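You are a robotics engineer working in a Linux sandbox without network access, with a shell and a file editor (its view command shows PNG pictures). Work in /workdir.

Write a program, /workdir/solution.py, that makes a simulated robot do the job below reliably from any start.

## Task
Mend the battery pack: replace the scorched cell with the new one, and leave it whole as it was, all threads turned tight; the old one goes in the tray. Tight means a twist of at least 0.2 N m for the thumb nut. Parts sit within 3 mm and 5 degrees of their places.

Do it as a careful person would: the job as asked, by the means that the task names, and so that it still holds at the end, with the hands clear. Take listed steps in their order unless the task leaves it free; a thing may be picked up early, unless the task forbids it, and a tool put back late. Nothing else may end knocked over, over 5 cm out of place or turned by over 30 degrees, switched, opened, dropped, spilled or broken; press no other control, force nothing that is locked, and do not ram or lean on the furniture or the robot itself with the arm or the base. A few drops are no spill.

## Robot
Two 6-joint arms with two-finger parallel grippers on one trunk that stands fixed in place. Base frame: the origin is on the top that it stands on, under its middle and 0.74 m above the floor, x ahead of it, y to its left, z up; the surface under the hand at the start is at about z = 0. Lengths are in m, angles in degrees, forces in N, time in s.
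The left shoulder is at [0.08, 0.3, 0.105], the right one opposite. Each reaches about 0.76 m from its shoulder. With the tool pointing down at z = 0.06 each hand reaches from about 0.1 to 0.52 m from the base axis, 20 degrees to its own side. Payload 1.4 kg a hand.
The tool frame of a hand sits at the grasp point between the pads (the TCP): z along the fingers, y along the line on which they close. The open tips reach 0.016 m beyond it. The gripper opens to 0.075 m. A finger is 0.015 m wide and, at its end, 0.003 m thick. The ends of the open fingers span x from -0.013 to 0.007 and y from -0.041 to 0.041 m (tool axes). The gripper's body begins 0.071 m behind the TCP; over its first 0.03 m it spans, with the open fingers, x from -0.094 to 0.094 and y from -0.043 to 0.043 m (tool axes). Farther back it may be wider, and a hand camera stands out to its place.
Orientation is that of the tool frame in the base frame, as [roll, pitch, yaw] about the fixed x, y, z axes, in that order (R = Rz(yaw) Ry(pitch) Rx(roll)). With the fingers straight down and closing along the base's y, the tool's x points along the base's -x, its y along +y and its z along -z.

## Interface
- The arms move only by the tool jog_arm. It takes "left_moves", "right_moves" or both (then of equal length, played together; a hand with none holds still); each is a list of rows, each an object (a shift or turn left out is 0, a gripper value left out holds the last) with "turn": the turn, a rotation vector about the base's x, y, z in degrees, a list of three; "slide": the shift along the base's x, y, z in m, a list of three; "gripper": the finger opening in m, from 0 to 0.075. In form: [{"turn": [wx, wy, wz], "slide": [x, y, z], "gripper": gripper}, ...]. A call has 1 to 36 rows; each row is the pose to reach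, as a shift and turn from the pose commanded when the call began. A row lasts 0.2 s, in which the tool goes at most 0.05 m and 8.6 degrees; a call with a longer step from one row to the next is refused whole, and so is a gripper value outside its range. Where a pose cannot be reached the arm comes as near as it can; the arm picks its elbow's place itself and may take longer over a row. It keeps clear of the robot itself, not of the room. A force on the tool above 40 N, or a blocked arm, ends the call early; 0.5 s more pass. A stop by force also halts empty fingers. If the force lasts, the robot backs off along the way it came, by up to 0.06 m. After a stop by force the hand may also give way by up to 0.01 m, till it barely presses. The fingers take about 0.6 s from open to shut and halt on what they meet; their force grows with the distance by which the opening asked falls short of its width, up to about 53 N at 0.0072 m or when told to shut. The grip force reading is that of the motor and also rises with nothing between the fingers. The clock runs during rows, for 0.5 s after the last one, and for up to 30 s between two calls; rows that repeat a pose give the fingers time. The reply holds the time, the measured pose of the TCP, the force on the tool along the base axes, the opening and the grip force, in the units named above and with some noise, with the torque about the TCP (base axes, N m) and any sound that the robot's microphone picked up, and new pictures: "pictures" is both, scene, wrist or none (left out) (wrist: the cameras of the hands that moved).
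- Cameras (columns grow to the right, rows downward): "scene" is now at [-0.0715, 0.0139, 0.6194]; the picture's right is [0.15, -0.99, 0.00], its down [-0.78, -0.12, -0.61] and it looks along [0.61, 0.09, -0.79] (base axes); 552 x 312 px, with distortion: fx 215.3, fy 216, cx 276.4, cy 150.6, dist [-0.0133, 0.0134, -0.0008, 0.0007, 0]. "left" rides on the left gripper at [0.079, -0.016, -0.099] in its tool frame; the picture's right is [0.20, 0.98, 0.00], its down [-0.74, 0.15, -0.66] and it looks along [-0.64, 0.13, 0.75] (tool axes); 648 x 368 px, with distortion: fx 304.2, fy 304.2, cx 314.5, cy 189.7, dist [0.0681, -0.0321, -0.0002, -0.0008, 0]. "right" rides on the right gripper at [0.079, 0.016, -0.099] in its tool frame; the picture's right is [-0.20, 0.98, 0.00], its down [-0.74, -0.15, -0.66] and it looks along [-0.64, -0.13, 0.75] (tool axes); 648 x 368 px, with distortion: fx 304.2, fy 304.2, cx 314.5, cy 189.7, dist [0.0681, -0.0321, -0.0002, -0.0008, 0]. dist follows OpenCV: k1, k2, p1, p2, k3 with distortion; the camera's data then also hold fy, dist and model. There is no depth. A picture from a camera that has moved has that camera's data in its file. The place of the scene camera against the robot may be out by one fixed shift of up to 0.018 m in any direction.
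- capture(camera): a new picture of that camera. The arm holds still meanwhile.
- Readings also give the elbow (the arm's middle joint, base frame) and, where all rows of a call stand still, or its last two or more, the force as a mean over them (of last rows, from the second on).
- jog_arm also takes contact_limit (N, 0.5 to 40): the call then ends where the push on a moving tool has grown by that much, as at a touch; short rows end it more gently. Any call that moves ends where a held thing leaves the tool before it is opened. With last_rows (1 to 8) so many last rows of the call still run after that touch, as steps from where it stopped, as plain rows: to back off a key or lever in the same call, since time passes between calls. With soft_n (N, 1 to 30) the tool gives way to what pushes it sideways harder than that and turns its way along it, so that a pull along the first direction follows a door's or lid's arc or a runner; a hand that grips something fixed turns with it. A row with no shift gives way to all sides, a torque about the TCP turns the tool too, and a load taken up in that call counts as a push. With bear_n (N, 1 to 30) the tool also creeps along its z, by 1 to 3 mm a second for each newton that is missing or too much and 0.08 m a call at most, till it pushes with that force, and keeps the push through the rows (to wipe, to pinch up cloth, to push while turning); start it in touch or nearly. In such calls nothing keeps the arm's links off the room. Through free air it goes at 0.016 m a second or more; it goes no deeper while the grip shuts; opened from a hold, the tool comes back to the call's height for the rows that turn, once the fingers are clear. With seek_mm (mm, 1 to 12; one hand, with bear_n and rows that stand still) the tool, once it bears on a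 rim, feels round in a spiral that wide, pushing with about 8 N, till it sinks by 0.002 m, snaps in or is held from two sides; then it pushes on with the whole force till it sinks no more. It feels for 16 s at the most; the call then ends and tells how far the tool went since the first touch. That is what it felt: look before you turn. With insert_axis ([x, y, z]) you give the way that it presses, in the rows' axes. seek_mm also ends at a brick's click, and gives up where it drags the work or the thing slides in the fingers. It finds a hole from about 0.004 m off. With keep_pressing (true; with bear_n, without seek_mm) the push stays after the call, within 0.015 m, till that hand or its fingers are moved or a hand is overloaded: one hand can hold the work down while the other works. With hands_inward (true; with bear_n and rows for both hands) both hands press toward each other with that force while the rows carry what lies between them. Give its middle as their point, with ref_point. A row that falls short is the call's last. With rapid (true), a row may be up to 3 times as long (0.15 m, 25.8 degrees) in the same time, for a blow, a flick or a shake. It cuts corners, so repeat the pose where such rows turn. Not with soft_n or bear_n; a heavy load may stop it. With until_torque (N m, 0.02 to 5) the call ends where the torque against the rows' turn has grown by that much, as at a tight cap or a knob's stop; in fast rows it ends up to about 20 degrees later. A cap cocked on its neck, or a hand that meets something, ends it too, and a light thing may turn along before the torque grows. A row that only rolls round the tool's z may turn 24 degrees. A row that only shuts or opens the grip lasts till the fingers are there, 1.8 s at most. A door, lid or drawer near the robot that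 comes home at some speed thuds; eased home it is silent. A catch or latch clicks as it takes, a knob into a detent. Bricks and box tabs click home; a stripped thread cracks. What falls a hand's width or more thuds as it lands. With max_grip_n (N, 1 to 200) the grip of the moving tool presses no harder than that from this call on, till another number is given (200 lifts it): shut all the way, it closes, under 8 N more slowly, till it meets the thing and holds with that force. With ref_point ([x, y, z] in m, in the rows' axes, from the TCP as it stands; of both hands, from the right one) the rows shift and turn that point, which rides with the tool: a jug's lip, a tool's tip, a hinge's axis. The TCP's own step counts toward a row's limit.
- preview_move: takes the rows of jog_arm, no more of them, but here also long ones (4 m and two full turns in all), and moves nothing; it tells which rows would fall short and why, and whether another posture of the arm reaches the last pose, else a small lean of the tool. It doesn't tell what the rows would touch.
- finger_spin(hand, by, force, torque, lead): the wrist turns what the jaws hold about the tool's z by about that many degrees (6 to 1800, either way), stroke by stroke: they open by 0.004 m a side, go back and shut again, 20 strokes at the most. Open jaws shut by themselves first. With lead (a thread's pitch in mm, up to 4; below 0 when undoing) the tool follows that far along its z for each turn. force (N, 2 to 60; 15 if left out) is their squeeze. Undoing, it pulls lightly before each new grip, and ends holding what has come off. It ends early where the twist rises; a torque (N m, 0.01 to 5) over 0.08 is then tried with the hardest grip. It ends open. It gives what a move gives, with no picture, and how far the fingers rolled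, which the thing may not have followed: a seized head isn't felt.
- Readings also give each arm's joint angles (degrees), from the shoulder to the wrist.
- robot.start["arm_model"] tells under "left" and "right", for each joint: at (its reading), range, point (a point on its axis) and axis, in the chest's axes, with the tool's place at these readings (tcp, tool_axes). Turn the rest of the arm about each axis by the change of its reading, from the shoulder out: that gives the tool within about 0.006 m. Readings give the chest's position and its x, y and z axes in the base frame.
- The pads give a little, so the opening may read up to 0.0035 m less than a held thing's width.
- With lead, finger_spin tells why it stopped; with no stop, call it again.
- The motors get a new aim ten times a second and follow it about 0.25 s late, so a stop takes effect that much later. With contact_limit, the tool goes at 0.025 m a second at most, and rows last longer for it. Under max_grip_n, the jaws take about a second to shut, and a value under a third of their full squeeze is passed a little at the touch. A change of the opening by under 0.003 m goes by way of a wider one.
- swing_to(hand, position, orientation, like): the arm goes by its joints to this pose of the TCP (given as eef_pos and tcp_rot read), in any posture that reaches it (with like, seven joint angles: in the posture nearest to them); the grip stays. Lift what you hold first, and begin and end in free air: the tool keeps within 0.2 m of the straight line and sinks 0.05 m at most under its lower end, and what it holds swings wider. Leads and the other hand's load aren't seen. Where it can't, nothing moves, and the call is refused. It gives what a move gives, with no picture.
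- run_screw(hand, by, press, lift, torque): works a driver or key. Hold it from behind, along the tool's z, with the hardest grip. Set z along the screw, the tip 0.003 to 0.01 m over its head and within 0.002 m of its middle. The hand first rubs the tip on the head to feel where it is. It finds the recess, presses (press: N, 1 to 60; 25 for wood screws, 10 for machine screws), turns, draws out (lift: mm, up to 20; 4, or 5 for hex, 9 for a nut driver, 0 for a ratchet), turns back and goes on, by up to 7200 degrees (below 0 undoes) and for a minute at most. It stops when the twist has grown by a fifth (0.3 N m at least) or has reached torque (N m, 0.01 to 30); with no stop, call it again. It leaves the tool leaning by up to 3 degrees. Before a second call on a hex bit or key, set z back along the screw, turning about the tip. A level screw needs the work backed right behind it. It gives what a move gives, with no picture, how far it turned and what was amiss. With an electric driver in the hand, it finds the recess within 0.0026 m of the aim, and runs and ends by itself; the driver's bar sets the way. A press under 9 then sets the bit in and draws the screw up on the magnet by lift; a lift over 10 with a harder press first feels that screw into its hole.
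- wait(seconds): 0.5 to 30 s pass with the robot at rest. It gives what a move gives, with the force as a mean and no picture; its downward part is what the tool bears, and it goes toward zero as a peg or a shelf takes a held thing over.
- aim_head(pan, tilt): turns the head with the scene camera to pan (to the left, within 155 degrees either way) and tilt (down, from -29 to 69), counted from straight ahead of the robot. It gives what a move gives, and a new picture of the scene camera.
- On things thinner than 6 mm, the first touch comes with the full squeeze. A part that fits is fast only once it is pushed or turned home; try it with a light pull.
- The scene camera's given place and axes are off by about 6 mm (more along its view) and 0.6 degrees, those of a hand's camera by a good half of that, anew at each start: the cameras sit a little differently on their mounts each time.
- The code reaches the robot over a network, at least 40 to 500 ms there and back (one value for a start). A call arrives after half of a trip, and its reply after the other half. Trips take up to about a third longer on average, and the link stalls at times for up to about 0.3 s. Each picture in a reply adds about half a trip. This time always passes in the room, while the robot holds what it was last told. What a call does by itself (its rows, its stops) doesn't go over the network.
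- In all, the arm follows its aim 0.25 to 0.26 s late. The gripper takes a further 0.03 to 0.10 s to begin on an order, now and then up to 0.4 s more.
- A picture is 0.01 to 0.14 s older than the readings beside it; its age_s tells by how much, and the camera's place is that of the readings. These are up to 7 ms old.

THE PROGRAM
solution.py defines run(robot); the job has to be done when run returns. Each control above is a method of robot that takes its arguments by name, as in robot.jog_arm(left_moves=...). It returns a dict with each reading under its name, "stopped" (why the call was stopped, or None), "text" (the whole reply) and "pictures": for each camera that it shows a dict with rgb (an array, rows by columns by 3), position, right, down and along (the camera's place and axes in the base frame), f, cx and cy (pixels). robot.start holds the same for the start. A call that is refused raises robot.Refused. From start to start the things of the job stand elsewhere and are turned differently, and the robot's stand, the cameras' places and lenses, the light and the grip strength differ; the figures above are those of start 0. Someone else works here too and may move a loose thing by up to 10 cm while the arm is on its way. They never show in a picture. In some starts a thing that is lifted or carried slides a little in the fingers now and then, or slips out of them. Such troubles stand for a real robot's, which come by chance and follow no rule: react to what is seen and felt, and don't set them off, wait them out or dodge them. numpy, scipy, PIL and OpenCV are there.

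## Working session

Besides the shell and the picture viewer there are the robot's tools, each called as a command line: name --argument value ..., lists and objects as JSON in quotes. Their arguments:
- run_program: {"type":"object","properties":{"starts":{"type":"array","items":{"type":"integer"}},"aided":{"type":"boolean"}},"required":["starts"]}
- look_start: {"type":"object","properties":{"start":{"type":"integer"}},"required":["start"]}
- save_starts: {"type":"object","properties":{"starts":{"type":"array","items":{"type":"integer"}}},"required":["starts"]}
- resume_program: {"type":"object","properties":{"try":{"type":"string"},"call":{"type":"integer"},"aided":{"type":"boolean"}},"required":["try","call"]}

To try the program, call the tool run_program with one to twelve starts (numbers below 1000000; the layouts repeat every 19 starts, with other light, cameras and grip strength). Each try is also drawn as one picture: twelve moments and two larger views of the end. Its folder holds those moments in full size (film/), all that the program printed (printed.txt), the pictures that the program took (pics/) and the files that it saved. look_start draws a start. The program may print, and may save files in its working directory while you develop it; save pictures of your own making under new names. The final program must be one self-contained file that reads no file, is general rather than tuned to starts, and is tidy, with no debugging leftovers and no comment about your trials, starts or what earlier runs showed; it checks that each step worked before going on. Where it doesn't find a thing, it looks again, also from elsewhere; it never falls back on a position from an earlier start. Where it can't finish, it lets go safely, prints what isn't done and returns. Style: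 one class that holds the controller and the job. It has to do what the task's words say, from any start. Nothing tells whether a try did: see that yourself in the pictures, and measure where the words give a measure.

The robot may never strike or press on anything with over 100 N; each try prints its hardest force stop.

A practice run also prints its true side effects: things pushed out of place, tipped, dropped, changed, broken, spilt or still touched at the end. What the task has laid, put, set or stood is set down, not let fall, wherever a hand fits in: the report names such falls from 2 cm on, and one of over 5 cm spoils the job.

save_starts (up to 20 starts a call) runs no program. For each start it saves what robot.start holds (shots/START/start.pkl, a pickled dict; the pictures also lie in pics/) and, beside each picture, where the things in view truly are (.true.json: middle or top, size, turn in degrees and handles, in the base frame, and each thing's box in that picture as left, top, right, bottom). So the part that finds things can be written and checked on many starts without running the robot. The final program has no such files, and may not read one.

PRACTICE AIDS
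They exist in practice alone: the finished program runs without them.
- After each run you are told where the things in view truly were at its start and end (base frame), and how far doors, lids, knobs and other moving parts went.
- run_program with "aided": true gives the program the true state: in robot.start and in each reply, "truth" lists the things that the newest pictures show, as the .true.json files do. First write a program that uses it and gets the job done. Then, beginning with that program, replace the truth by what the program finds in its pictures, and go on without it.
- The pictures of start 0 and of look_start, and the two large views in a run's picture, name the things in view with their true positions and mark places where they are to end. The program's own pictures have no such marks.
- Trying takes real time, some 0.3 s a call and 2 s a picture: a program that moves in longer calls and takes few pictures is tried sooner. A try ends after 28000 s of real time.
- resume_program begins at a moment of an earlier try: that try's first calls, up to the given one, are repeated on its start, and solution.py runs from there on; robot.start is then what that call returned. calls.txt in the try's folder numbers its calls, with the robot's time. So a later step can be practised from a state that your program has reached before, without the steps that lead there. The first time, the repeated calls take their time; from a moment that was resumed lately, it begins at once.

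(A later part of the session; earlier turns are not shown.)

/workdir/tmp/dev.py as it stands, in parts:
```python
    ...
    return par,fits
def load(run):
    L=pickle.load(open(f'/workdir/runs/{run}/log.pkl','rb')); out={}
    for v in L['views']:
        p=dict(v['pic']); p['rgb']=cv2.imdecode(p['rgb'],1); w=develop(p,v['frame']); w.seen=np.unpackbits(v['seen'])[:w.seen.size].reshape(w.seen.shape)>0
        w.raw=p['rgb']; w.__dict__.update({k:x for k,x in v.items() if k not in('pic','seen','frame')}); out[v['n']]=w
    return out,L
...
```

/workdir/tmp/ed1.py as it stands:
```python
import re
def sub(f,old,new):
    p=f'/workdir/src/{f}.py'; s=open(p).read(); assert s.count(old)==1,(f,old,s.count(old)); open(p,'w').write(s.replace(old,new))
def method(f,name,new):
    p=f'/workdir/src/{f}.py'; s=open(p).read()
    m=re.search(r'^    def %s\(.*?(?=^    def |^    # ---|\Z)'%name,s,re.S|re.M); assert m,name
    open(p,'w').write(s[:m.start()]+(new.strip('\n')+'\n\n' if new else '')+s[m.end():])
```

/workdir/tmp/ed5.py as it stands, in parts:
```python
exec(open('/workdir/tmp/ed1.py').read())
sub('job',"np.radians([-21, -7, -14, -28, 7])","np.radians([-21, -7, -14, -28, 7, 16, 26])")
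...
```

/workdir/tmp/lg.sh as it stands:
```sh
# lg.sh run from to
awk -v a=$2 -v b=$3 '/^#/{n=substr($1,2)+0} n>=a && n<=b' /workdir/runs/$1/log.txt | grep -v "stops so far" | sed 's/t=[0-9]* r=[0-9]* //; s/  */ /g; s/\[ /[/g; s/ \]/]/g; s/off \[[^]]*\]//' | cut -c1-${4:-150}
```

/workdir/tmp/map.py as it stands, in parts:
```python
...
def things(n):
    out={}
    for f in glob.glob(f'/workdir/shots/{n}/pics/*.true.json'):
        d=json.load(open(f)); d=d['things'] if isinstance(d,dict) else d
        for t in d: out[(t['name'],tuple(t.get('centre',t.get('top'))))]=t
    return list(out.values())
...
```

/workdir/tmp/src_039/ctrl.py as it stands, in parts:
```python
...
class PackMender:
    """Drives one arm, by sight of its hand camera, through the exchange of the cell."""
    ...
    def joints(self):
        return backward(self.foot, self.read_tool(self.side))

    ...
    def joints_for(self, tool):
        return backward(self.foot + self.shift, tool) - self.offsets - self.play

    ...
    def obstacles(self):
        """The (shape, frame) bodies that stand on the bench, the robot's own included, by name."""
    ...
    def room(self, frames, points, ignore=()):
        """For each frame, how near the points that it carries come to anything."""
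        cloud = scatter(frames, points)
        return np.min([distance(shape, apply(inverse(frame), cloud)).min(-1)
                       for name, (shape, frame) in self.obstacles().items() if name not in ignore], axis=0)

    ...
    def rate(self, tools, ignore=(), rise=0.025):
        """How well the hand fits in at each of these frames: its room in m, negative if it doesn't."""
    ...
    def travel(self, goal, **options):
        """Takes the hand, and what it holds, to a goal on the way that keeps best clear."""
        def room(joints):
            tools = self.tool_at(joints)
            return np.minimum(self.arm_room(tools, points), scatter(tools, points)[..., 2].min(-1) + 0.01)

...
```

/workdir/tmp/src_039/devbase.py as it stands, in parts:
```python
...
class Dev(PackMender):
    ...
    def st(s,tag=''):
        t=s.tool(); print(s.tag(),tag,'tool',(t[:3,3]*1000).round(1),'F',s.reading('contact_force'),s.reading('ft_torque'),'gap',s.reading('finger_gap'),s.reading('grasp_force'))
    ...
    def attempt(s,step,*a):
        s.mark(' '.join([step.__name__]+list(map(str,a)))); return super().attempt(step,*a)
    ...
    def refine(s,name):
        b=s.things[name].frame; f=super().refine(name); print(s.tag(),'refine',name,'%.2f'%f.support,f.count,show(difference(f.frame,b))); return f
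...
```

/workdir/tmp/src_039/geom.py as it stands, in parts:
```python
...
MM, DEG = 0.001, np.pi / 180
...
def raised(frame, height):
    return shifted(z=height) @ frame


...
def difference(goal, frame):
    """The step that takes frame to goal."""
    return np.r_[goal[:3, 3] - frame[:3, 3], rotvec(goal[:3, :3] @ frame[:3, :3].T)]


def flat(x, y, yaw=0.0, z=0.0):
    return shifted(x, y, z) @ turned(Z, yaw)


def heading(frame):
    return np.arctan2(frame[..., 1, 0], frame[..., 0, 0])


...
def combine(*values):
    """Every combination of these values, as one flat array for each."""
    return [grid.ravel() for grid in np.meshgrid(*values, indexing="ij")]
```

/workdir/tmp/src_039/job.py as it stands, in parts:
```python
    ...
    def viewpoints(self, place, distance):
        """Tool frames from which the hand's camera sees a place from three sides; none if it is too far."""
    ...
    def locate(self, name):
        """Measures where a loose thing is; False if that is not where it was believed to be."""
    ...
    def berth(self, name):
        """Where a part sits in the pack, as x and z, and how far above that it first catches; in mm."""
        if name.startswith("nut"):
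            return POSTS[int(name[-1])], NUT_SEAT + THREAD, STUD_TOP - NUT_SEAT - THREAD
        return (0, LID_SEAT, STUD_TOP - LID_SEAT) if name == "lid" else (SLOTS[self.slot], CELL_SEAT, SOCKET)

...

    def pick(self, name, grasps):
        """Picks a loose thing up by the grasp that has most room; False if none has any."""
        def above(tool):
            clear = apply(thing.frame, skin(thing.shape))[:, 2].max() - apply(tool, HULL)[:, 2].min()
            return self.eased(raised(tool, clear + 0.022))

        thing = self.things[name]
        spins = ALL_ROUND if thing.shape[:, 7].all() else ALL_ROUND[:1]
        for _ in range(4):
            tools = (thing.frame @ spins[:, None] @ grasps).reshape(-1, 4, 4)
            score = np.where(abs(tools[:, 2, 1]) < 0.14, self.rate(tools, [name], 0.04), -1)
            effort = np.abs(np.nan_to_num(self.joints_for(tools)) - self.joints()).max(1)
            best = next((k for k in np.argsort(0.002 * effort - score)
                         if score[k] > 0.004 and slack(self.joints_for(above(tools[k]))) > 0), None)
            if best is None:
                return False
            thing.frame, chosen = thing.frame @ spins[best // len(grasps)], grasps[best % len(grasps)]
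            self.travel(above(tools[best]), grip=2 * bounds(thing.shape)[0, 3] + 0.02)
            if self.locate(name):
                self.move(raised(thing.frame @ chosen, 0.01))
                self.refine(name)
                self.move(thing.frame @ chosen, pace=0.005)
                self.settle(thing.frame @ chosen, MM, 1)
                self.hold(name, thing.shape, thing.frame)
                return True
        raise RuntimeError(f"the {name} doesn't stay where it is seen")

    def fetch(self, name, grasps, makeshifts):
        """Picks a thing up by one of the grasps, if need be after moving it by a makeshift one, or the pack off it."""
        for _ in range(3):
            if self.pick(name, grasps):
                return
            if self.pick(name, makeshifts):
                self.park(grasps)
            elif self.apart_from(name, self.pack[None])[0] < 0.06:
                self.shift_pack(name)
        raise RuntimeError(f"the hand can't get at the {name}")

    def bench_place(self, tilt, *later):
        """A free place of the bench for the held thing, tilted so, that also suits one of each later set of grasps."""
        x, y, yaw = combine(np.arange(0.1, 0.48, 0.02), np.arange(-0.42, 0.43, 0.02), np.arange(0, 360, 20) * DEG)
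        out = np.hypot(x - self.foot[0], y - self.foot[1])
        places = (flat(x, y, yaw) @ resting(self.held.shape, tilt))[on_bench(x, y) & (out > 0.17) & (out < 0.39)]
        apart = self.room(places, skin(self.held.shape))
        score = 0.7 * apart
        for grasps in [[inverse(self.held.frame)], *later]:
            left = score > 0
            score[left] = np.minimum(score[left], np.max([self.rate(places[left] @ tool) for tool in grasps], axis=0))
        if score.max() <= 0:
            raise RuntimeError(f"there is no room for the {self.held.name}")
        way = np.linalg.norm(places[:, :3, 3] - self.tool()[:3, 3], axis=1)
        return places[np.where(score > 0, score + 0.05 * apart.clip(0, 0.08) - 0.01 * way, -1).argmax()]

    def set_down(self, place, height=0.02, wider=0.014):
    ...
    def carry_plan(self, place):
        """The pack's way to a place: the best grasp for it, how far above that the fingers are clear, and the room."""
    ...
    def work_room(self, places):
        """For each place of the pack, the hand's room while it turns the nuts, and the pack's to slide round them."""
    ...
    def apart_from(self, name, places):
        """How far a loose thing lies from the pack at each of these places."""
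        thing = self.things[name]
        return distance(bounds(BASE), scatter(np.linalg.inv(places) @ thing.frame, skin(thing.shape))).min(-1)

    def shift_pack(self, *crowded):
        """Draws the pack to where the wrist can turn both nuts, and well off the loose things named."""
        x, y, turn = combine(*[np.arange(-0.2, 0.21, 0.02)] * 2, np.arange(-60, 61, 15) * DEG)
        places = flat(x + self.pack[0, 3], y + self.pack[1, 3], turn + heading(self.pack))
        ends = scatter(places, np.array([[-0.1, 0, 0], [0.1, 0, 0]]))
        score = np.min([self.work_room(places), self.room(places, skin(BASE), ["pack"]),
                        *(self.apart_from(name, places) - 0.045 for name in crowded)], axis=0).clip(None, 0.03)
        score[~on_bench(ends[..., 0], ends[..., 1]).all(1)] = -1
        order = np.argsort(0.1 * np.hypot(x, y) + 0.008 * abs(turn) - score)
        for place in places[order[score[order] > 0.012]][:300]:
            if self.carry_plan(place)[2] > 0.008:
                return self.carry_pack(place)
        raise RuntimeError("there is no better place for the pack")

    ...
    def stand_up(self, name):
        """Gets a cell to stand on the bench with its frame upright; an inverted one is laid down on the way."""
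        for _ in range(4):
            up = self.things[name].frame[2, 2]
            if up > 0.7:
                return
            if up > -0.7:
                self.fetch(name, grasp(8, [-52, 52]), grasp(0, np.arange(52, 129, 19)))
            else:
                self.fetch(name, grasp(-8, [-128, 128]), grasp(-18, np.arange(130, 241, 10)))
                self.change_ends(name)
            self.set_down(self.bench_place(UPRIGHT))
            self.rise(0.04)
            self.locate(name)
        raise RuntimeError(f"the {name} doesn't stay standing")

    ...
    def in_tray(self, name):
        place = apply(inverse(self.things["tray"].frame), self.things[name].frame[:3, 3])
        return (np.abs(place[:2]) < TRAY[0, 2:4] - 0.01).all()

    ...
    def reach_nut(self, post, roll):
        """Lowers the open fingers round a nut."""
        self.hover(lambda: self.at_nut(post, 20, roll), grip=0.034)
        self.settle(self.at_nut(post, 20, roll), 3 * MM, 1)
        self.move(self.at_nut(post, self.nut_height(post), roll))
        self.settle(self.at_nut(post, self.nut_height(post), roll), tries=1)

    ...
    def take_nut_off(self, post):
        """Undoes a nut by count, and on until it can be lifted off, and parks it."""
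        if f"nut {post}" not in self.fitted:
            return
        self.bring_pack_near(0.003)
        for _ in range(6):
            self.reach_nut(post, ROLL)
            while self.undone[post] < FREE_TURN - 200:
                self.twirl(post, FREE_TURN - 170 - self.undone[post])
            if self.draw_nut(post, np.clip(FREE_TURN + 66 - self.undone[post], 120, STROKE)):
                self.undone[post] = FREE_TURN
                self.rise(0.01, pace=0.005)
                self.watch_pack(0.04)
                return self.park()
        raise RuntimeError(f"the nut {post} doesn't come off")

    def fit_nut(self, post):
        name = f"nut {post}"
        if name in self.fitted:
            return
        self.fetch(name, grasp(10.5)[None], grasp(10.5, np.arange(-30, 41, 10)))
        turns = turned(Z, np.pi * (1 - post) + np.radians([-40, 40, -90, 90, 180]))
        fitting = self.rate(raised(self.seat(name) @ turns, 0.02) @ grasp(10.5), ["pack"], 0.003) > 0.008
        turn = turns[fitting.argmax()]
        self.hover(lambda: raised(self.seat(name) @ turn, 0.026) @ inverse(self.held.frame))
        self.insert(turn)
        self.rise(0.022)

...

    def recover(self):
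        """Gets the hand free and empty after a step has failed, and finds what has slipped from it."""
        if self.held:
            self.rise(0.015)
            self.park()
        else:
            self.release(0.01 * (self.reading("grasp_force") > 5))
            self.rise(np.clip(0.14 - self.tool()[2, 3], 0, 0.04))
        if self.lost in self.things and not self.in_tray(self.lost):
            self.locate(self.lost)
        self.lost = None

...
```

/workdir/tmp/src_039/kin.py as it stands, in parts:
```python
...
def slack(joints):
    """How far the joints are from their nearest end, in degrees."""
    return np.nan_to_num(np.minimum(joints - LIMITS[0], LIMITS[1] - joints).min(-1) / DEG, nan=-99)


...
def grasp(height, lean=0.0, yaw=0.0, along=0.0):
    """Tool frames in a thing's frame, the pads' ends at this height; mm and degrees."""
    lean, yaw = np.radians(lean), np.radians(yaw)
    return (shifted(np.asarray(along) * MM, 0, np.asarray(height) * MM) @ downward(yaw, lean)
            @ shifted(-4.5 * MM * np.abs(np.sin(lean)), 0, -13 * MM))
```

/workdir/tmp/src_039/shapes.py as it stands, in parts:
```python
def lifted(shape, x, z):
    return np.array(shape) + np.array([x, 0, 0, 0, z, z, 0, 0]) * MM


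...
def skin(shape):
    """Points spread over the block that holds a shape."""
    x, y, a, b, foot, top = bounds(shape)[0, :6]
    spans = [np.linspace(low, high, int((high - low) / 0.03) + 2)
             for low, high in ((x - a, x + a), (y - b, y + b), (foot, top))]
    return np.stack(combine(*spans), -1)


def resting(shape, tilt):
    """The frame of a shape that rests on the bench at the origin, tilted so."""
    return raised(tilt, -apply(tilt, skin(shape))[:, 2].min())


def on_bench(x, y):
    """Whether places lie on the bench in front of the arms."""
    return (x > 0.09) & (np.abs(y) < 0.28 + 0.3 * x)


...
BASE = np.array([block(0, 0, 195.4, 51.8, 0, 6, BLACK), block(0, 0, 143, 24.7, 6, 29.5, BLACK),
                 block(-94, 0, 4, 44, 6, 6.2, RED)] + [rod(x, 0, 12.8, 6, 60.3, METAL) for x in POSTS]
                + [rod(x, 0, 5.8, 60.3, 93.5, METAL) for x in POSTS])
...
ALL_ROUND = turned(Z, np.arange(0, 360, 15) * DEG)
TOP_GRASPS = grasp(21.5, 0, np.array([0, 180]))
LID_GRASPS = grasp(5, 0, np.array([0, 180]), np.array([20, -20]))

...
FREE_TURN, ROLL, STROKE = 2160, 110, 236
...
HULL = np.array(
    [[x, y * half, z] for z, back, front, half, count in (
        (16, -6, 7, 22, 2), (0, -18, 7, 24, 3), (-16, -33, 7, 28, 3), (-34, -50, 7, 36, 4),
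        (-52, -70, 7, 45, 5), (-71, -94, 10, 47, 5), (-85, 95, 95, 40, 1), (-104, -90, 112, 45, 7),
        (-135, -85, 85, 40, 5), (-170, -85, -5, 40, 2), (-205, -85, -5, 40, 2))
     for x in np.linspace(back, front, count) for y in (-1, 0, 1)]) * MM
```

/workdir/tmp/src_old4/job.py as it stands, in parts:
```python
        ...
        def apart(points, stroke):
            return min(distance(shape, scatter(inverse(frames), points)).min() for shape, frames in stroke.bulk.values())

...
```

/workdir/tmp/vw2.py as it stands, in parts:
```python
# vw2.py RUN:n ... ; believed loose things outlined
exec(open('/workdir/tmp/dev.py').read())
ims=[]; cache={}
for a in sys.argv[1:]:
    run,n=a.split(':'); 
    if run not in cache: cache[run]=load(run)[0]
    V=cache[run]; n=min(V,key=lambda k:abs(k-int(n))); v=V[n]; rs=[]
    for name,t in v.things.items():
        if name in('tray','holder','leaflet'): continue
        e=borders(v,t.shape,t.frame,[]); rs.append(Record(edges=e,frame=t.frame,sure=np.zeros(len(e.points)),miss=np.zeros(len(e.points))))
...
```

View /workdir/tmp/m.png

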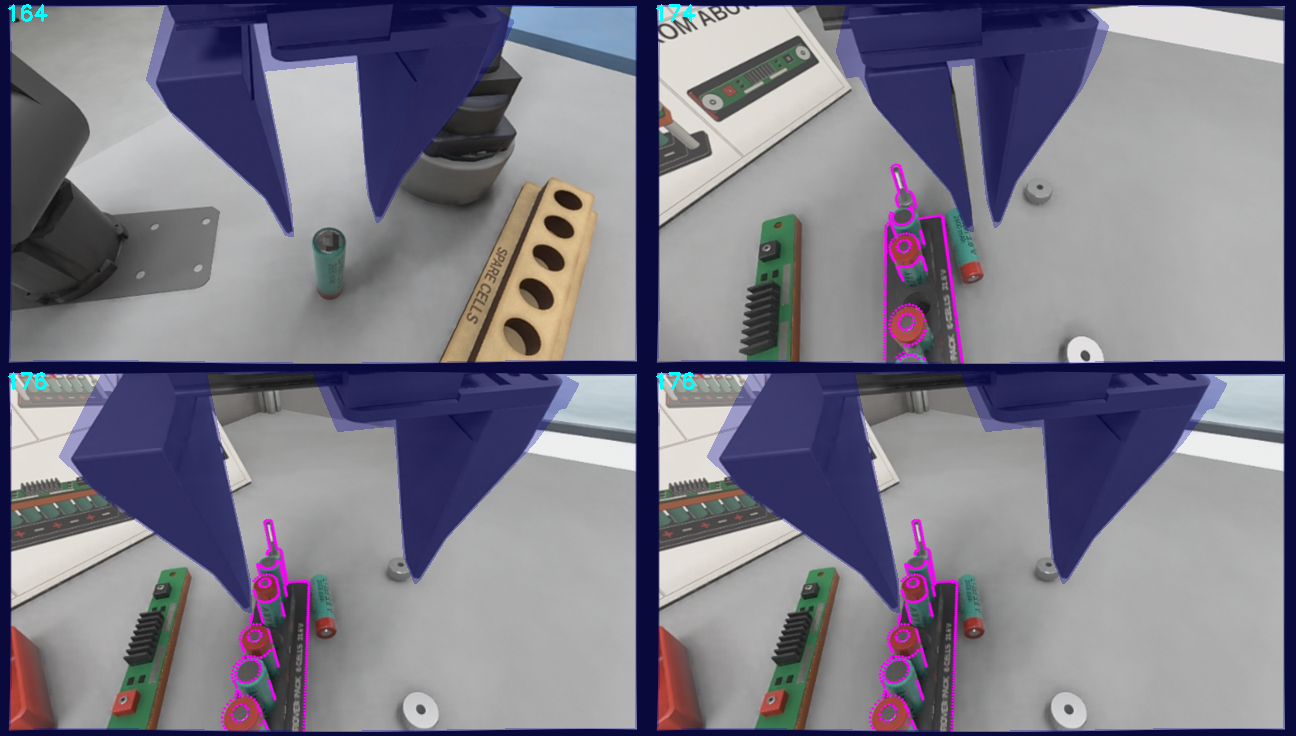

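```bash
cd /workdir; python3 - <<'E'
s=open('/workdir/tmp/dev.py').read()
s=s.replace("def load(run):","def load(run,only=None):").replace("    for v in L['views']:\n        p=dict(v['pic'])","    for v in L['views'] if only is None else [min(L['views'],key=lambda v:abs(v['n']-n)) for n in only]:\n        p=dict(v['pic'])")
open('/workdir/tmp/dev.py','w').write(s)
s=open('/workdir/tmp/vw2.py').read().replace("    if run not in cache: cache[run]=load(run)[0]\n    V=cache[run];","    V=load(run,[int(n)])[0];")
open('/workdir/tmp/vw2.py','w').write(s)
E
cat > tmp/st.py <<'E'
import pickle,sys,time
for f in ('geom','kin','model','shapes','vision','ctrl','job'): exec(open(f'/workdir/src/{f}.py').read())
np.set_printoptions(precision=2,suppress=True,linewidth=170)
def state(run,mark='end'):
    L=pickle.load(open(f'/workdir/runs/{run}/log.pkl','rb')); s=PackMender.__new__(PackMender); s.__dict__.update(pickle.loads(L['marks'][mark]))
    s.reply={}
    for n,c,k,r in L['log']:
        if n<=s.n: s.reply.update(r)
    return s
def why(s,name,grasps):
    thing=s.things[name]; spins=ALL_ROUND if thing.shape[:,7].all() else ALL_ROUND[:1]
    tools=(thing.frame@spins[:,None]@grasps).reshape(-1,4,4); tools=tools[(abs(tools[:,2,1])<0.14)&(tools[:,2,2]<0)]
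    for t in tools:
        rooms={k:s.room(t[None],HULL,[n for n in s.obstacles() if n!=k])[0] for k in s.obstacles() if k!=name}; k=min(rooms,key=rooms.get)
        print('  lean %3.0f'%np.degrees(np.arcsin(t[2,0])),'slack %5.1f %5.1f'%(slack(s.joints_for(t)),slack(s.joints_for(raised(t,0.04)))),np.degrees(s.joints_for(t)).round(),k,'%.0f'%(rooms[k]*1000),'rate %.3f'%s.rate(t[None],[name],0.04)[0])
E
cat > tmp/t4.py <<'E'
exec(open('/workdir/tmp/st.py').read())
for run,name in (('039_start31','new cell'),('039_start36','new cell')):
    s=state(run); print(run,s.side,(s.things[name].frame[:3,3]*1000).round(),s.things[name].frame[:3,2]); why(s,name,grasp(0,np.arange(52,129,19)))
E
python3 tmp/t4.py; cat src/kin.py | sed -n 1,60p
```

```text
# ---------------------------------------------------------------- the arm's geometry

SHOULDER, UPPER_ARM, FOREARM, WRIST = 0.02, 0.264, np.array([0.245, 0, 0.06]), 0.0706
HAND = np.array([0.044, 0, 0.1697])
LIMITS = np.radians([[-145, -85, 8, -85.5, -85, -114], [145, 115, 170, 85.5, 85, 114]])
FRICTION = np.radians([0.28, 0.5, 0.65, 0.38, 0.15, 0.3])
PLAY = np.radians([0.5, 0.25, 0.25, 0.3, 0.35, 0.45])
STIFFNESS = np.array([80, 80, 80, 10, 10, 10])


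def links(foot, joints):
    """The frames of the six links and of the tool."""
    frames = [pose(foot)]
    for place, axis, angle in zip(
            (0 * X, SHOULDER * X, UPPER_ARM * Z, FOREARM, WRIST * X, 0 * X), (Z, Y, Y, Y, Z, X),
            np.moveaxis(joints - [0, 0, np.pi / 2, 0, 0, 0], -1, 0)):
        frames.append(frames[-1] @ pose(place) @ turned(axis, angle))
    return frames[1:] + [frames[-1] @ turned(Y, np.pi / 2) @ pose(HAND)]


def forward(foot, joints):
    return links(foot, joints)[-1]


def levers(foot, joints, point):
    """How each joint shifts (upper rows) and turns (lower rows) a point that rides with the tool."""
    frames = np.array(links(foot, joints)[:6])
    axes = frames[range(6), :3, [2, 1, 1, 1, 2, 0]]
    return np.vstack([np.cross(axes, point - frames[:, :3, 3]).T, axes.T])


def backward(foot, tool):
    """The joint angles for tool frames; NaN beyond the arm's length."""
    x, y, z = np.moveaxis(tool[..., :3, 3] - tool[..., :3, :3] @ HAND - foot, -1, 0)
    turn = np.arctan2(y, x)
    rest = turned(Z, -turn) @ tool @ turned(Y, -np.pi / 2)
    pitch = np.arctan2(-rest[..., 2, 0], rest[..., 0, 0])
    out, up = np.hypot(x, y) - SHOULDER - WRIST * np.cos(pitch), z + WRIST * np.sin(pitch)
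    lower = np.linalg.norm(FOREARM)
    cosine = (out ** 2 + up ** 2 - UPPER_ARM ** 2 - lower ** 2) / (2 * UPPER_ARM * lower)
    bend = np.arccos(np.where(abs(cosine) < 1, cosine, np.nan))
    shoulder = np.arctan2(out, up) - np.arctan2(lower * np.sin(bend), UPPER_ARM + lower * np.cos(bend))
    elbow = bend + np.arctan2(FOREARM[2], FOREARM[0])
    return np.stack([turn, shoulder, elbow, pitch - shoulder - elbow + np.pi / 2,
                     np.arcsin(rest[..., 1, 0].clip(-1, 1)),
                     np.arctan2(-rest[..., 1, 2], rest[..., 1, 1])], -1)


def slack(joints):
    """How far the joints are from their nearest end, in degrees."""
    return np.nan_to_num(np.minimum(joints - LIMITS[0], LIMITS[1] - joints).min(-1) / DEG, nan=-99)


def downward(yaw, lean=0.0):
    """A tool frame, fingers down, whose camera looks along yaw; lean swings the fingers that way."""
    return turned(Z, yaw) @ turned(Y, np.pi - np.asarray(lean))

Traceback (most recent call last):
  File "/workdir/tmp/t4.py", line 1, in <module>
    exec(open('/workdir/tmp/st.py').read())
    ~~~~^^^^^^^^^^^^^^^^^^^^^^^^^^^^^^^^^^^
  File "<string>", line 2, in <module>
  File "<string>", line 1
    def fit_pack(self, view, guess, span):
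IndentationError: unexpected indent
```

```bash
cd /workdir; sed -i "2s/.*/exec(''.join(open(f'\/workdir\/src\/{f}.py').read() for f in ('geom','kin','model','shapes','vision','ctrl','job')))/" tmp/st.py; python3 tmp/t4.py; python3 tmp/vw2.py 039_start31:38 039_start33:283 039_start21:287 039_start36:212 039_start22:113 039_start19:157
```

```text
039_start31 left [405.  89.   9.] [-0.95  0.3   0.  ]
  lean  38 slack -49.5 -49.5 [-40.   7. 144.  -5.  14. 164.] pack -8 rate -1.000
  lean  19 slack -49.3 -49.3 [-36.  11. 124.  28.   7. 163.] pack 23 rate -1.000
  lean  -0 slack -51.3 -51.3 [-34.  23. 100.  58.   1. 165.] pack 50 rate -1.000
  lean -19 slack -54.4 -54.4 [-31.  42.  70.  87.  -4. 168.] tray 38 rate -1.000
  lean -38 slack -99.0 -99.0 [-29.  nan  nan  nan  -7. 172.] tray -1 rate -1.000
039_start36 right [ 320. -101.    9.] [0.87 0.49 0.  ]
  lean  38 slack -20.6 -29.0 [ 35.  67.  43. 106.   3.   6.] nut 0 -1 rate -1.000
  lean  19 slack   5.9  -2.0 [36. 44. 73. 80.  1.  7.] nut 0 1 rate -1.000
  lean  -0 slack  29.7  21.3 [37. 25. 98. 56. -1.  9.] nut 0 1 rate 0.001
  lean -19 slack  50.2  44.1 [ 39.   8. 120.  32.  -4.  10.] nut 0 1 rate 0.001
  lean -38 slack  28.9  35.4 [ 41.  -7. 141.   7.  -8.  10.] nut 0 2 rate 0.002
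```

View /workdir/tmp/m.png

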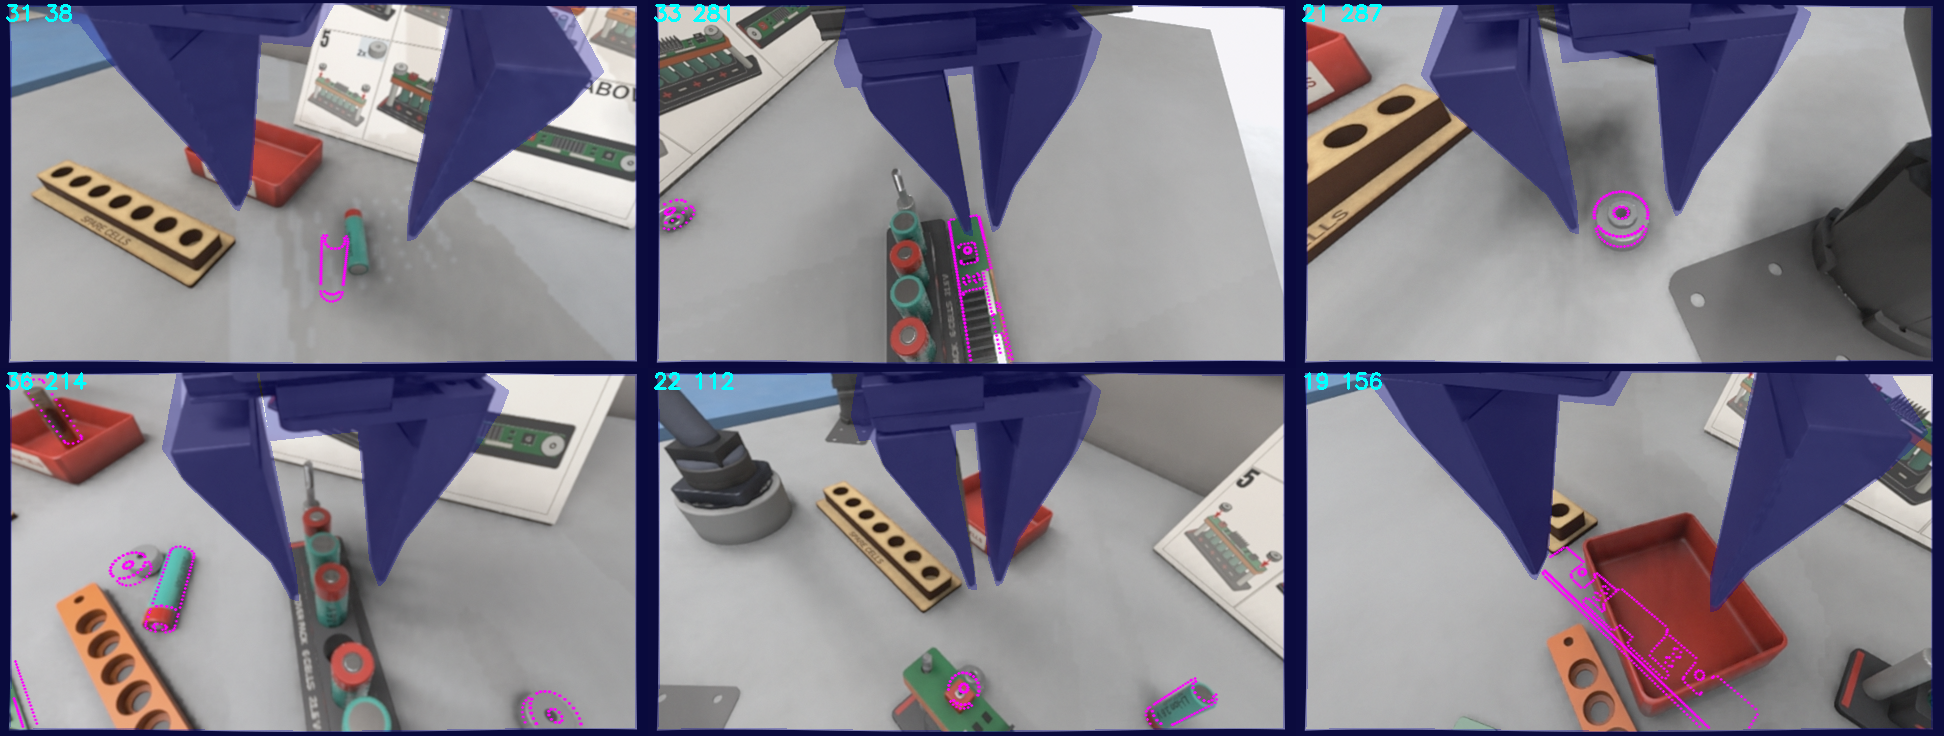

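```bash
cd /workdir; cat > tmp/ed6.py <<'E'
exec(open('/workdir/tmp/ed1.py').read())
sub('job',"grasp(8, [-52, 52]), grasp(0, np.arange(52, 129, 19)))","grasp(8, [-52, 52]), LYING_GRASPS)")
sub('shapes',"LID_GRASPS = ","LYING_GRASPS = grasp(*combine([0, -16, 16], [-128, -109, -90, -71, -52, 52, 71, 90, 109, 128]))\nLID_GRASPS = ")
sub('job','''            score = np.where(abs(tools[:, 2, 1]) < 0.14, self.rate(tools, [name], 0.04), -1)
            effort = np.abs(np.nan_to_num(self.joints_for(tools)) - self.joints()).max(1)
            best = next((k for k in np.argsort(0.002 * effort - score)
''','''            slant = abs(tools[:, 2, 1])
            score = np.where(slant < 0.3, self.rate(tools, [name, *ignore], 0.04), -1)
            effort = np.abs(np.nan_to_num(self.joints_for(tools)) - self.joints()).max(1)
            best = next((k for k in np.argsort(0.002 * effort + 0.1 * slant - score)
''')
sub('job','def pick(self, name, grasps):','def pick(self, name, grasps, ignore=()):')
sub('job','if self.pick(name, makeshifts):','if self.pick(name, makeshifts) or self.pick(name, makeshifts, ["nut 0", "nut 1"]):')
sub('job','''        return places[np.where(score > 0, score + 0.05 * apart.clip(0, 0.08) - 0.01 * way, -1).argmax()]
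''','''        cramped = (0.22 - np.hypot(*places[:, :2, 3].T)).clip(0) + (abs(out[usable] - 0.29) - 0.06).clip(0)
        return places[np.where(score > 0, score + 0.05 * apart.clip(0, 0.08) - 0.01 * way - 0.1 * cramped, -1).argmax()]
''')
sub('job','''        places = (flat(x, y, yaw) @ resting(self.held.shape, tilt))[on_bench(x, y) & (out > 0.17) & (out < 0.39)]
''','''        usable = on_bench(x, y) & (out > 0.17) & (out < 0.39)
        places = flat(x, y, yaw)[usable] @ resting(self.held.shape, tilt)
''')
sub('job','''        for _ in range(6):
            self.reach_nut(post, ROLL)
''','''        for least in (0, 120, 120, 120, 120, 120):
            self.reach_nut(post, ROLL)
''')
sub('job','''self.undone[post], 120, STROKE)):
                self.undone[post] = FREE_TURN
''','''self.undone[post], least, STROKE)):
''')
sub('job','''    def fit_nut(self, post):
        name = f"nut {post}"
''','''    def fit_nut(self, post):
        name, self.undone[post] = f"nut {post}", FREE_TURN
''')
sub('job','''    def recover(self):
''','''    def find_fallen(self, name):
        """Finds a part that has slipped from the fingers: in its seat, if it fell over that, or on the bench."""
        thing, seat = self.things[name], self.seat(name)
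        below = thing.frame
        if np.linalg.norm(difference(below, seat)[:2]) < 0.015:
            for tool in self.viewpoints(seat[:3, 3], 0.08):
                self.travel(tool, grip=0.075)
                thing.frame = seat
                found, thing.frame = self.refine(name), below
                if found.support > 0.6 and found.count > 25 and abs(difference(found.frame, seat)[2]) < 0.004:
                    self.fitted[name] = lifted(self.things.pop(name).shape, *self.berth(name)[:2])
                    return
        if not self.in_tray(name):
            self.locate(name)

    def recover(self):
''')
sub('job','''        if self.lost in self.things and not self.in_tray(self.lost):
            self.locate(self.lost)
''','''        if self.lost in self.things:
            self.find_fallen(self.lost)
''')
E
python3 tmp/ed6.py; cat > tmp/t4.py <<'E'
exec(open('/workdir/tmp/st.py').read())
s=state('039_start33'); name='lid'
x, y, turn = combine(*[np.arange(-0.2, 0.21, 0.02)] * 2, np.arange(-60, 61, 15) * DEG)
places = flat(x + s.pack[0, 3], y + s.pack[1, 3], turn + heading(s.pack))
parts=np.array([s.work_room(places), s.room(places, skin(BASE), ["pack"]), s.apart_from(name, places) - 0.045]); score=parts.min(0).clip(None,0.03)
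order = np.argsort(0.1 * np.hypot(x, y) + 0.008 * abs(turn) - score); order=order[score[order]>0.012]
print(len(order),{k:(t.frame[:2,3]*1000).round() for k,t in s.things.items()},s.pack[:2,3])
for k in order[:6]: print(x[k].round(2),y[k].round(2),round(turn[k]/DEG),parts[:,k],s.carry_plan(places[k])[2])
g=grasp(23,0,*combine([0,180],[-30,0,30])); print(s.rate(s.pack@g,['pack'],0.065)*1000,s.room(s.pack[None],skin(BASE),['pack'])*1000)
for run,name in (('039_start31','new cell'),('039_start36','new cell'),('035_start49','new cell')):
    s=state(run); tools=(s.things[name].frame@ALL_ROUND[:,None]@LYING_GRASPS).reshape(-1,4,4); tools=tools[abs(tools[:,2,1])<0.3]; print(run,(s.rate(tools,[name],0.04).max()*1000).round())
E
python3 tmp/t4.py
```

```text
54 {'tray': array([344.,   3.]), 'holder': array([198.,  11.]), 'leaflet': array([ 657., -171.]), 'nut 0': array([ 511., -105.]), 'nut 1': array([673.,  33.]), 'old cell': array([345.,  -3.]), 'lid': array([ 308., -317.])} [ 0.32 -0.28]
-0.04 0.08 0 [0.02 0.07 0.02] 0.006241883409404375
-0.04 0.1 15 [0.02 0.06 0.03] 0.006241883409404375
-0.0 0.1 -15 [0.02 0.02 0.03] 0.006241883409404375
-0.04 0.12 30 [0.02 0.03 0.03] 0.006241883409404375
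-0.0 0.08 -15 [0.02 0.04 0.01] 0.006241883409404375
-0.06 0.1 0 [0.01 0.06 0.04] 0.006241883409404375
[    5.5      6.24     6.99 -1000.   -1000.   -1000.  ] [0.78]
039_start31 40.0
039_start36 16.0
035_start49 -9.0
```

```bash
cd /workdir; python3 - <<'E'
exec(open('/workdir/tmp/ed1.py').read())
sub('job',"if self.carry_plan(place)[2] > 0.008:","if self.carry_plan(place)[2] > (0.004 if crowded else 0.008):")
E
cat > tmp/e24.py <<'E'
def job(s):
    s.attempt(s.fit_new_cell); s.attempt(s.fit_lid); print('RESULT done')
E
python3 tmp/mk.py tmp/e24.py runs/035_start49 end
```

```text
resume at call 184
```

resume_program --try "runs/035_start49" --call 184

```text
start 49: the program ran to its end; ended at 674 s after 94 calls; force stops 0; side effects: none; picture: runs/040_start49/film.png
truly, at the start (base frame, m): pack base middle [0.449, -0.249, 0.047], turned -14.0 degrees; cell middle [0.393, -0.234, 0.038], turned -14.0 degrees; cell middle [0.415, -0.24, 0.038], turned -14.0 degrees; cell middle [0.438, -0.246, 0.038], turned -14.0 degrees; cell middle [0.345, -0.171, 0.033], turned -47.0 degrees; cell middle [0.482, -0.257, 0.038], turned -14.0 degrees; cell middle [0.505, -0.263, 0.038], turned -14.0 degrees; cell spacer middle [0.449, -0.249, 0.067], turned -14.0 degrees; contact board middle [0.449, -0.249, 0.081], turned -14.0 degrees; thumb nut middle [0.369, -0.228, 0.083], turned -14.0 degrees; thumb nut middle [0.528, -0.269, 0.083], turned -14.0 degrees; scorched cell middle [0.46, -0.251, 0.038], turned -14.0 degrees; pack scrap top [0.332, -0.023, 0.004], turned 122.0 degrees; tray middle [0.332, -0.023, 0.018], turned 122.0 degrees; cell holder middle [0.134, 0.007, 0.012], turned -45.0 degrees; leaflet middle [0.604, -0.022, 0.133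], turned -48.0 degrees
truly, at the end (base frame, m): pack base middle [0.215, -0.217, 0.047], turned -55.0 degrees; cell spacer middle [0.215, -0.217, 0.067], turned -55.0 degrees; contact board middle [0.215, -0.217, 0.081], turned -55.0 degrees; thumb nut middle [0.278, -0.358, 0.008], turned -83.0 degrees; scorched cell middle [0.338, -0.028, 0.037], turned 120.0 degrees; pack scrap top [0.332, -0.023, 0.004], turned 122.0 degrees; tray middle [0.332, -0.023, 0.018], turned 122.0 degrees; cell holder middle [0.134, 0.007, 0.012], turned -45.0 degrees; leaflet middle [0.604, -0.022, 0.133], turned -48.0 degrees
RESULT done
```

```bash
cd /workdir; bash tmp/lg.sh 040_start49 184 300 135 | grep -v "touch\|refine" | head -24;  grep -c . runs/040_start49/log.txt; grep "Trying\|!!" runs/040_start49/log.txt | cut -c1-150
```

```text
#184 MARK fit_new_cell
#185 travel to [333. -259. 106.] [7. 11. 97. 73. -2. 19.] room -3 miss [1.8 1.4 -0.1 0.2 -0.1 -0.1]
#186 pack 0.90 525 [-0.7 -0.4 -0.3 -0.1 0.1 0.1]  at [333. -259.] -9.4
#187 move [333. -259. 36.] miss [-1. 0.7 0.1 0.1 0.1 -0.1] F [0.2, -0.9, -0.6]
#188 move [333. -259. 36.] miss [-0.3 -0.4 0.1 -0.1 -0.1 -0.1] F [-1.9, -0.6, 0.0]
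#189 grip 0.000 tool [333.3 -258.6 36.] F [-2.1, -0.1, -1.0] [-0.05, -0.12, -0.01] gap 0.0265 57.0
#190 move [213.7 -218.9 36.] miss [-1.5 -1.2 0.4 -0.3 -0.1 -0.2] F [1.3, -0.3, 0.9]
#191 grip 0.038 tool [215.4 -218. 35.6] F [-0.2, 0.3, -0.3] [0.01, -0.09, 0.05] gap 0.0384 0.1
#192 move [215.4 -218. 100.6] miss [0.5 -0.1 0.3 -0.1 0.1 0.5] F [-0.4, -0.3, -0.4]
#193 pack 0.89 541 [0.3 -0.5 -0.3 0.2 0. -0.1]  at [214.9 -218.9] -54.2
#194 travel to [410. -310. 55.] [-1. 29. 84. 68. -2. 5.] room 2 miss [-0.4 0.3 -1.7 -0. 0.4 -0.2]
#195 sight new cell True 0.83 93 [-1.8 -17.3 0.6 -0. -0.1 -0.6] at [387.9 -326.3 8.8]
#196 travel to [408. -328. 56.] [-4. 29. 84. 68. -2. 3.] room 22 miss [-0.3 0.1 0.2 0. -0.2 -0.]
#197 sight new cell True 0.85 97 [-0.5 -0. 0.1 -0. -0.1 -0.2] at [387.3 -326.3 9.]
#198 move [407.8 -327.9 32.] miss [0.5 -1.5 -0.4 0.2 0.1 0.1] F [0.2, -0.7, 0.9]
#200 move [408.3 -326.4 22.7] miss [1. 0.3 0.3 0.1 -0.2 0.] F [0.6, -0.2, 0.4]
#201 move [408.3 -326.4 22.7] miss [-0.1 0.6 -0.1 0.1 0.1 0.] F [0.8, 0.4, -0.6]
#202 grip 0.000 tool [408.5 -326.9 22.7] F [0.9, 0.5, 1.3] [-0.01, -0.03, -0.04] gap 0.0172 35.5
#203 travel to [364. -340. 42.] [1. 12. 111. 58. -2. -76.] room 20 miss [0.3 0.1 1.5 -0.1 -0.1 0.]
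#204 in hand new cell 0.95 104 [-1.1 -0.5 2. 0. -1.2 -0.2] [19.7 -0.5 15.1]
#207 grip 0.031 tool [362.9 -340.4 22.] F [-0.7, 0.0, 0.6] [0.0, 0.02, 0.0] gap 0.031 0.1
#208 move [362.9 -340.4 62.] miss [-0.7 -0.2 2.1 0.1 -0.1 0.] F [1.9, -0.5, -0.1]
#209 travel to [363. -341. 56.] [17. 26. 103. 71. -35. -55.] room 22 miss [2.7 0.3 -3.2 -0.4 -0.2 -0.]
#210 sight new cell True 0.94 105 [0.5 -0.4 0.4 0.1 -0. 0.3] at [360.5 -360.4 9.4]
102
```

```bash
cd /workdir && wc -l src/*.py && cat tmp/mk.py && cat tmp/e9.py && cat tmp/allfake.sh
```

```text
  304 src/ctrl.py
   85 src/devbase.py
   84 src/geom.py
  822 src/job.py
   65 src/kin.py
   21 src/model.py
  116 src/shapes.py
  314 src/vision.py
 1811 total
# mk.py experiment.py [run dir, mark]
import sys,pickle,base64
s=''.join(open(f'/workdir/src/{f}.py').read() for f in('geom','kin','model','shapes','vision','ctrl','job','devbase'))
def hook(old,new):
    global s
    assert old in s,old
    s=s.replace(old,new+old,1)
hook("        if not self.follow(*best.parts","        self.last_room = best.room\n")
hook("        if found.support > 0.6 and found.count > 25:","        self.last_fit = found\n")
hook("        order = np.argsort(colours)","        self.last_colours = colours\n")
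hook("        return lift > 5 and","        self.last_off = (lift, found.support)\n")
hook("            if found.support > 0.7 and difference(found.frame, seat)","            self.seen_nut(found, seat)\n")
if len(sys.argv)>2:
    st=pickle.load(open(sys.argv[2]+'/log.pkl','rb'))['marks'][sys.argv[3]]
    s+='\nimport base64\nSTATE=pickle.loads(base64.b64decode(%r))\n'%base64.b64encode(st); print('resume at call',pickle.loads(st)['n'])
s+=open(sys.argv[1]).read()+'''
def run(robot):
    if 'STATE' not in globals(): s=Dev(robot)
    else:
        s=Dev.__new__(Dev); s.log=[]; s.views=[]; s.t0=time.time(); s.robot,s.reply=robot,robot.start
        s.__dict__.update(STATE); s.troubles=RuntimeError,ValueError,robot.Refused
        if s.side+'_eef_pos' not in s.reply: s.call('wait',seconds=0.5)
    import sys,io; out=sys.stdout
    if not getattr(s,'fake',0): sys.stdout=io.StringIO()
    try: job(s)
    except Exception:
        import traceback; print(traceback.format_exc())
    finally:
        s.save()
        if sys.stdout is not out:
            text=sys.stdout.getvalue(); sys.stdout=out; open('log.txt','w').write(text)
            print(' | '.join(l[:70] for l in text.split('\\n') if 'Trying' in l or 'Error' in l or 'RESULT' in l or 'Stopped' in l or 'mended' in l)[-300:])
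'''
open('/workdir/solution.py','w').write(s)
def job(s):
    s.mend()
cd /workdir; mkdir -p tmp/fk
seq 0 18 | xargs -P2 -I{} sh -c 'OMP_NUM_THREADS=1 python3 tmp/fake.py {} > tmp/fk/{}.txt 2>&1'
for n in $(seq 0 18); do tail -n1 tmp/fk/$n.txt | grep -v "is mended" | sed "s/^/$n /"; awk -v n=$n '/MARK/{m=$5" "$6} /CLOSE|Trying|Error/{if ($0 !~ /xxxx/) print n,m,$0}' tmp/fk/$n.txt | cut -c1-140 | head -${1:-6}; done
```

```bash
cd /workdir && python3 tmp/mk.py tmp/e9.py && bash tmp/allfake.sh 4 2>&1 | tail -50
```

```text
0 run_nut_down 1 CLOSE #176 left travel ['hand-pack 1']
1 run_nut_down 1 CLOSE #188 left travel ['hand-pack 2']
2 run_nut_down 0 CLOSE #142 right travel ['hand-pack 1']
2 run_nut_down 1 CLOSE #175 right travel ['hand-pack 3']
3 run_nut_down 1 CLOSE #171 right travel ['hand-pack 2']
4 run_nut_down 1 CLOSE #180 right travel ['hand-pack 1']
5 run_nut_down 1 CLOSE #188 left travel ['hand-pack 1']
6 run_nut_down 1 CLOSE #179 right travel ['hand-pack 1']
7 run_nut_down 1 CLOSE #178 right travel ['hand-pack 1']
7 tighten_nut 0 CLOSE #210 right travel ['hand-pack 4']
8 run_nut_down 0 CLOSE #143 left travel ['hand-pack 1']
9 run_nut_down 1 CLOSE #175 right travel ['hand-pack 1']
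10 run_nut_down 1 CLOSE #167 right travel ['hand-pack 2']
11 take_nut_off 0 CLOSE #31 right travel ['hand-stand 8']
11 run_nut_down 1 CLOSE #179 right travel ['hand-pack 1']
12 run_nut_down 1 CLOSE #186 left travel ['hand-pack 1']
13 run_nut_down 0 CLOSE #152 right travel ['hand-pack 1']
13 run_nut_down 1 CLOSE #185 right travel ['hand-pack 2']
13 tighten_nut 0 CLOSE #217 right travel ['hand-pack 4']
14 run_nut_down 1 CLOSE #179 right travel ['hand-pack 1']
15 run_nut_down 1 CLOSE #179 right travel ['hand-pack 2']
16 run_nut_down 0 CLOSE #136 right travel ['hand-pack 2']
16 run_nut_down 1 CLOSE #168 right travel ['hand-pack 3']
17 run_nut_down 0 CLOSE #152 right travel ['hand-pack 1']
18 run_nut_down 1 CLOSE #187 left travel ['hand-pack 1']
```

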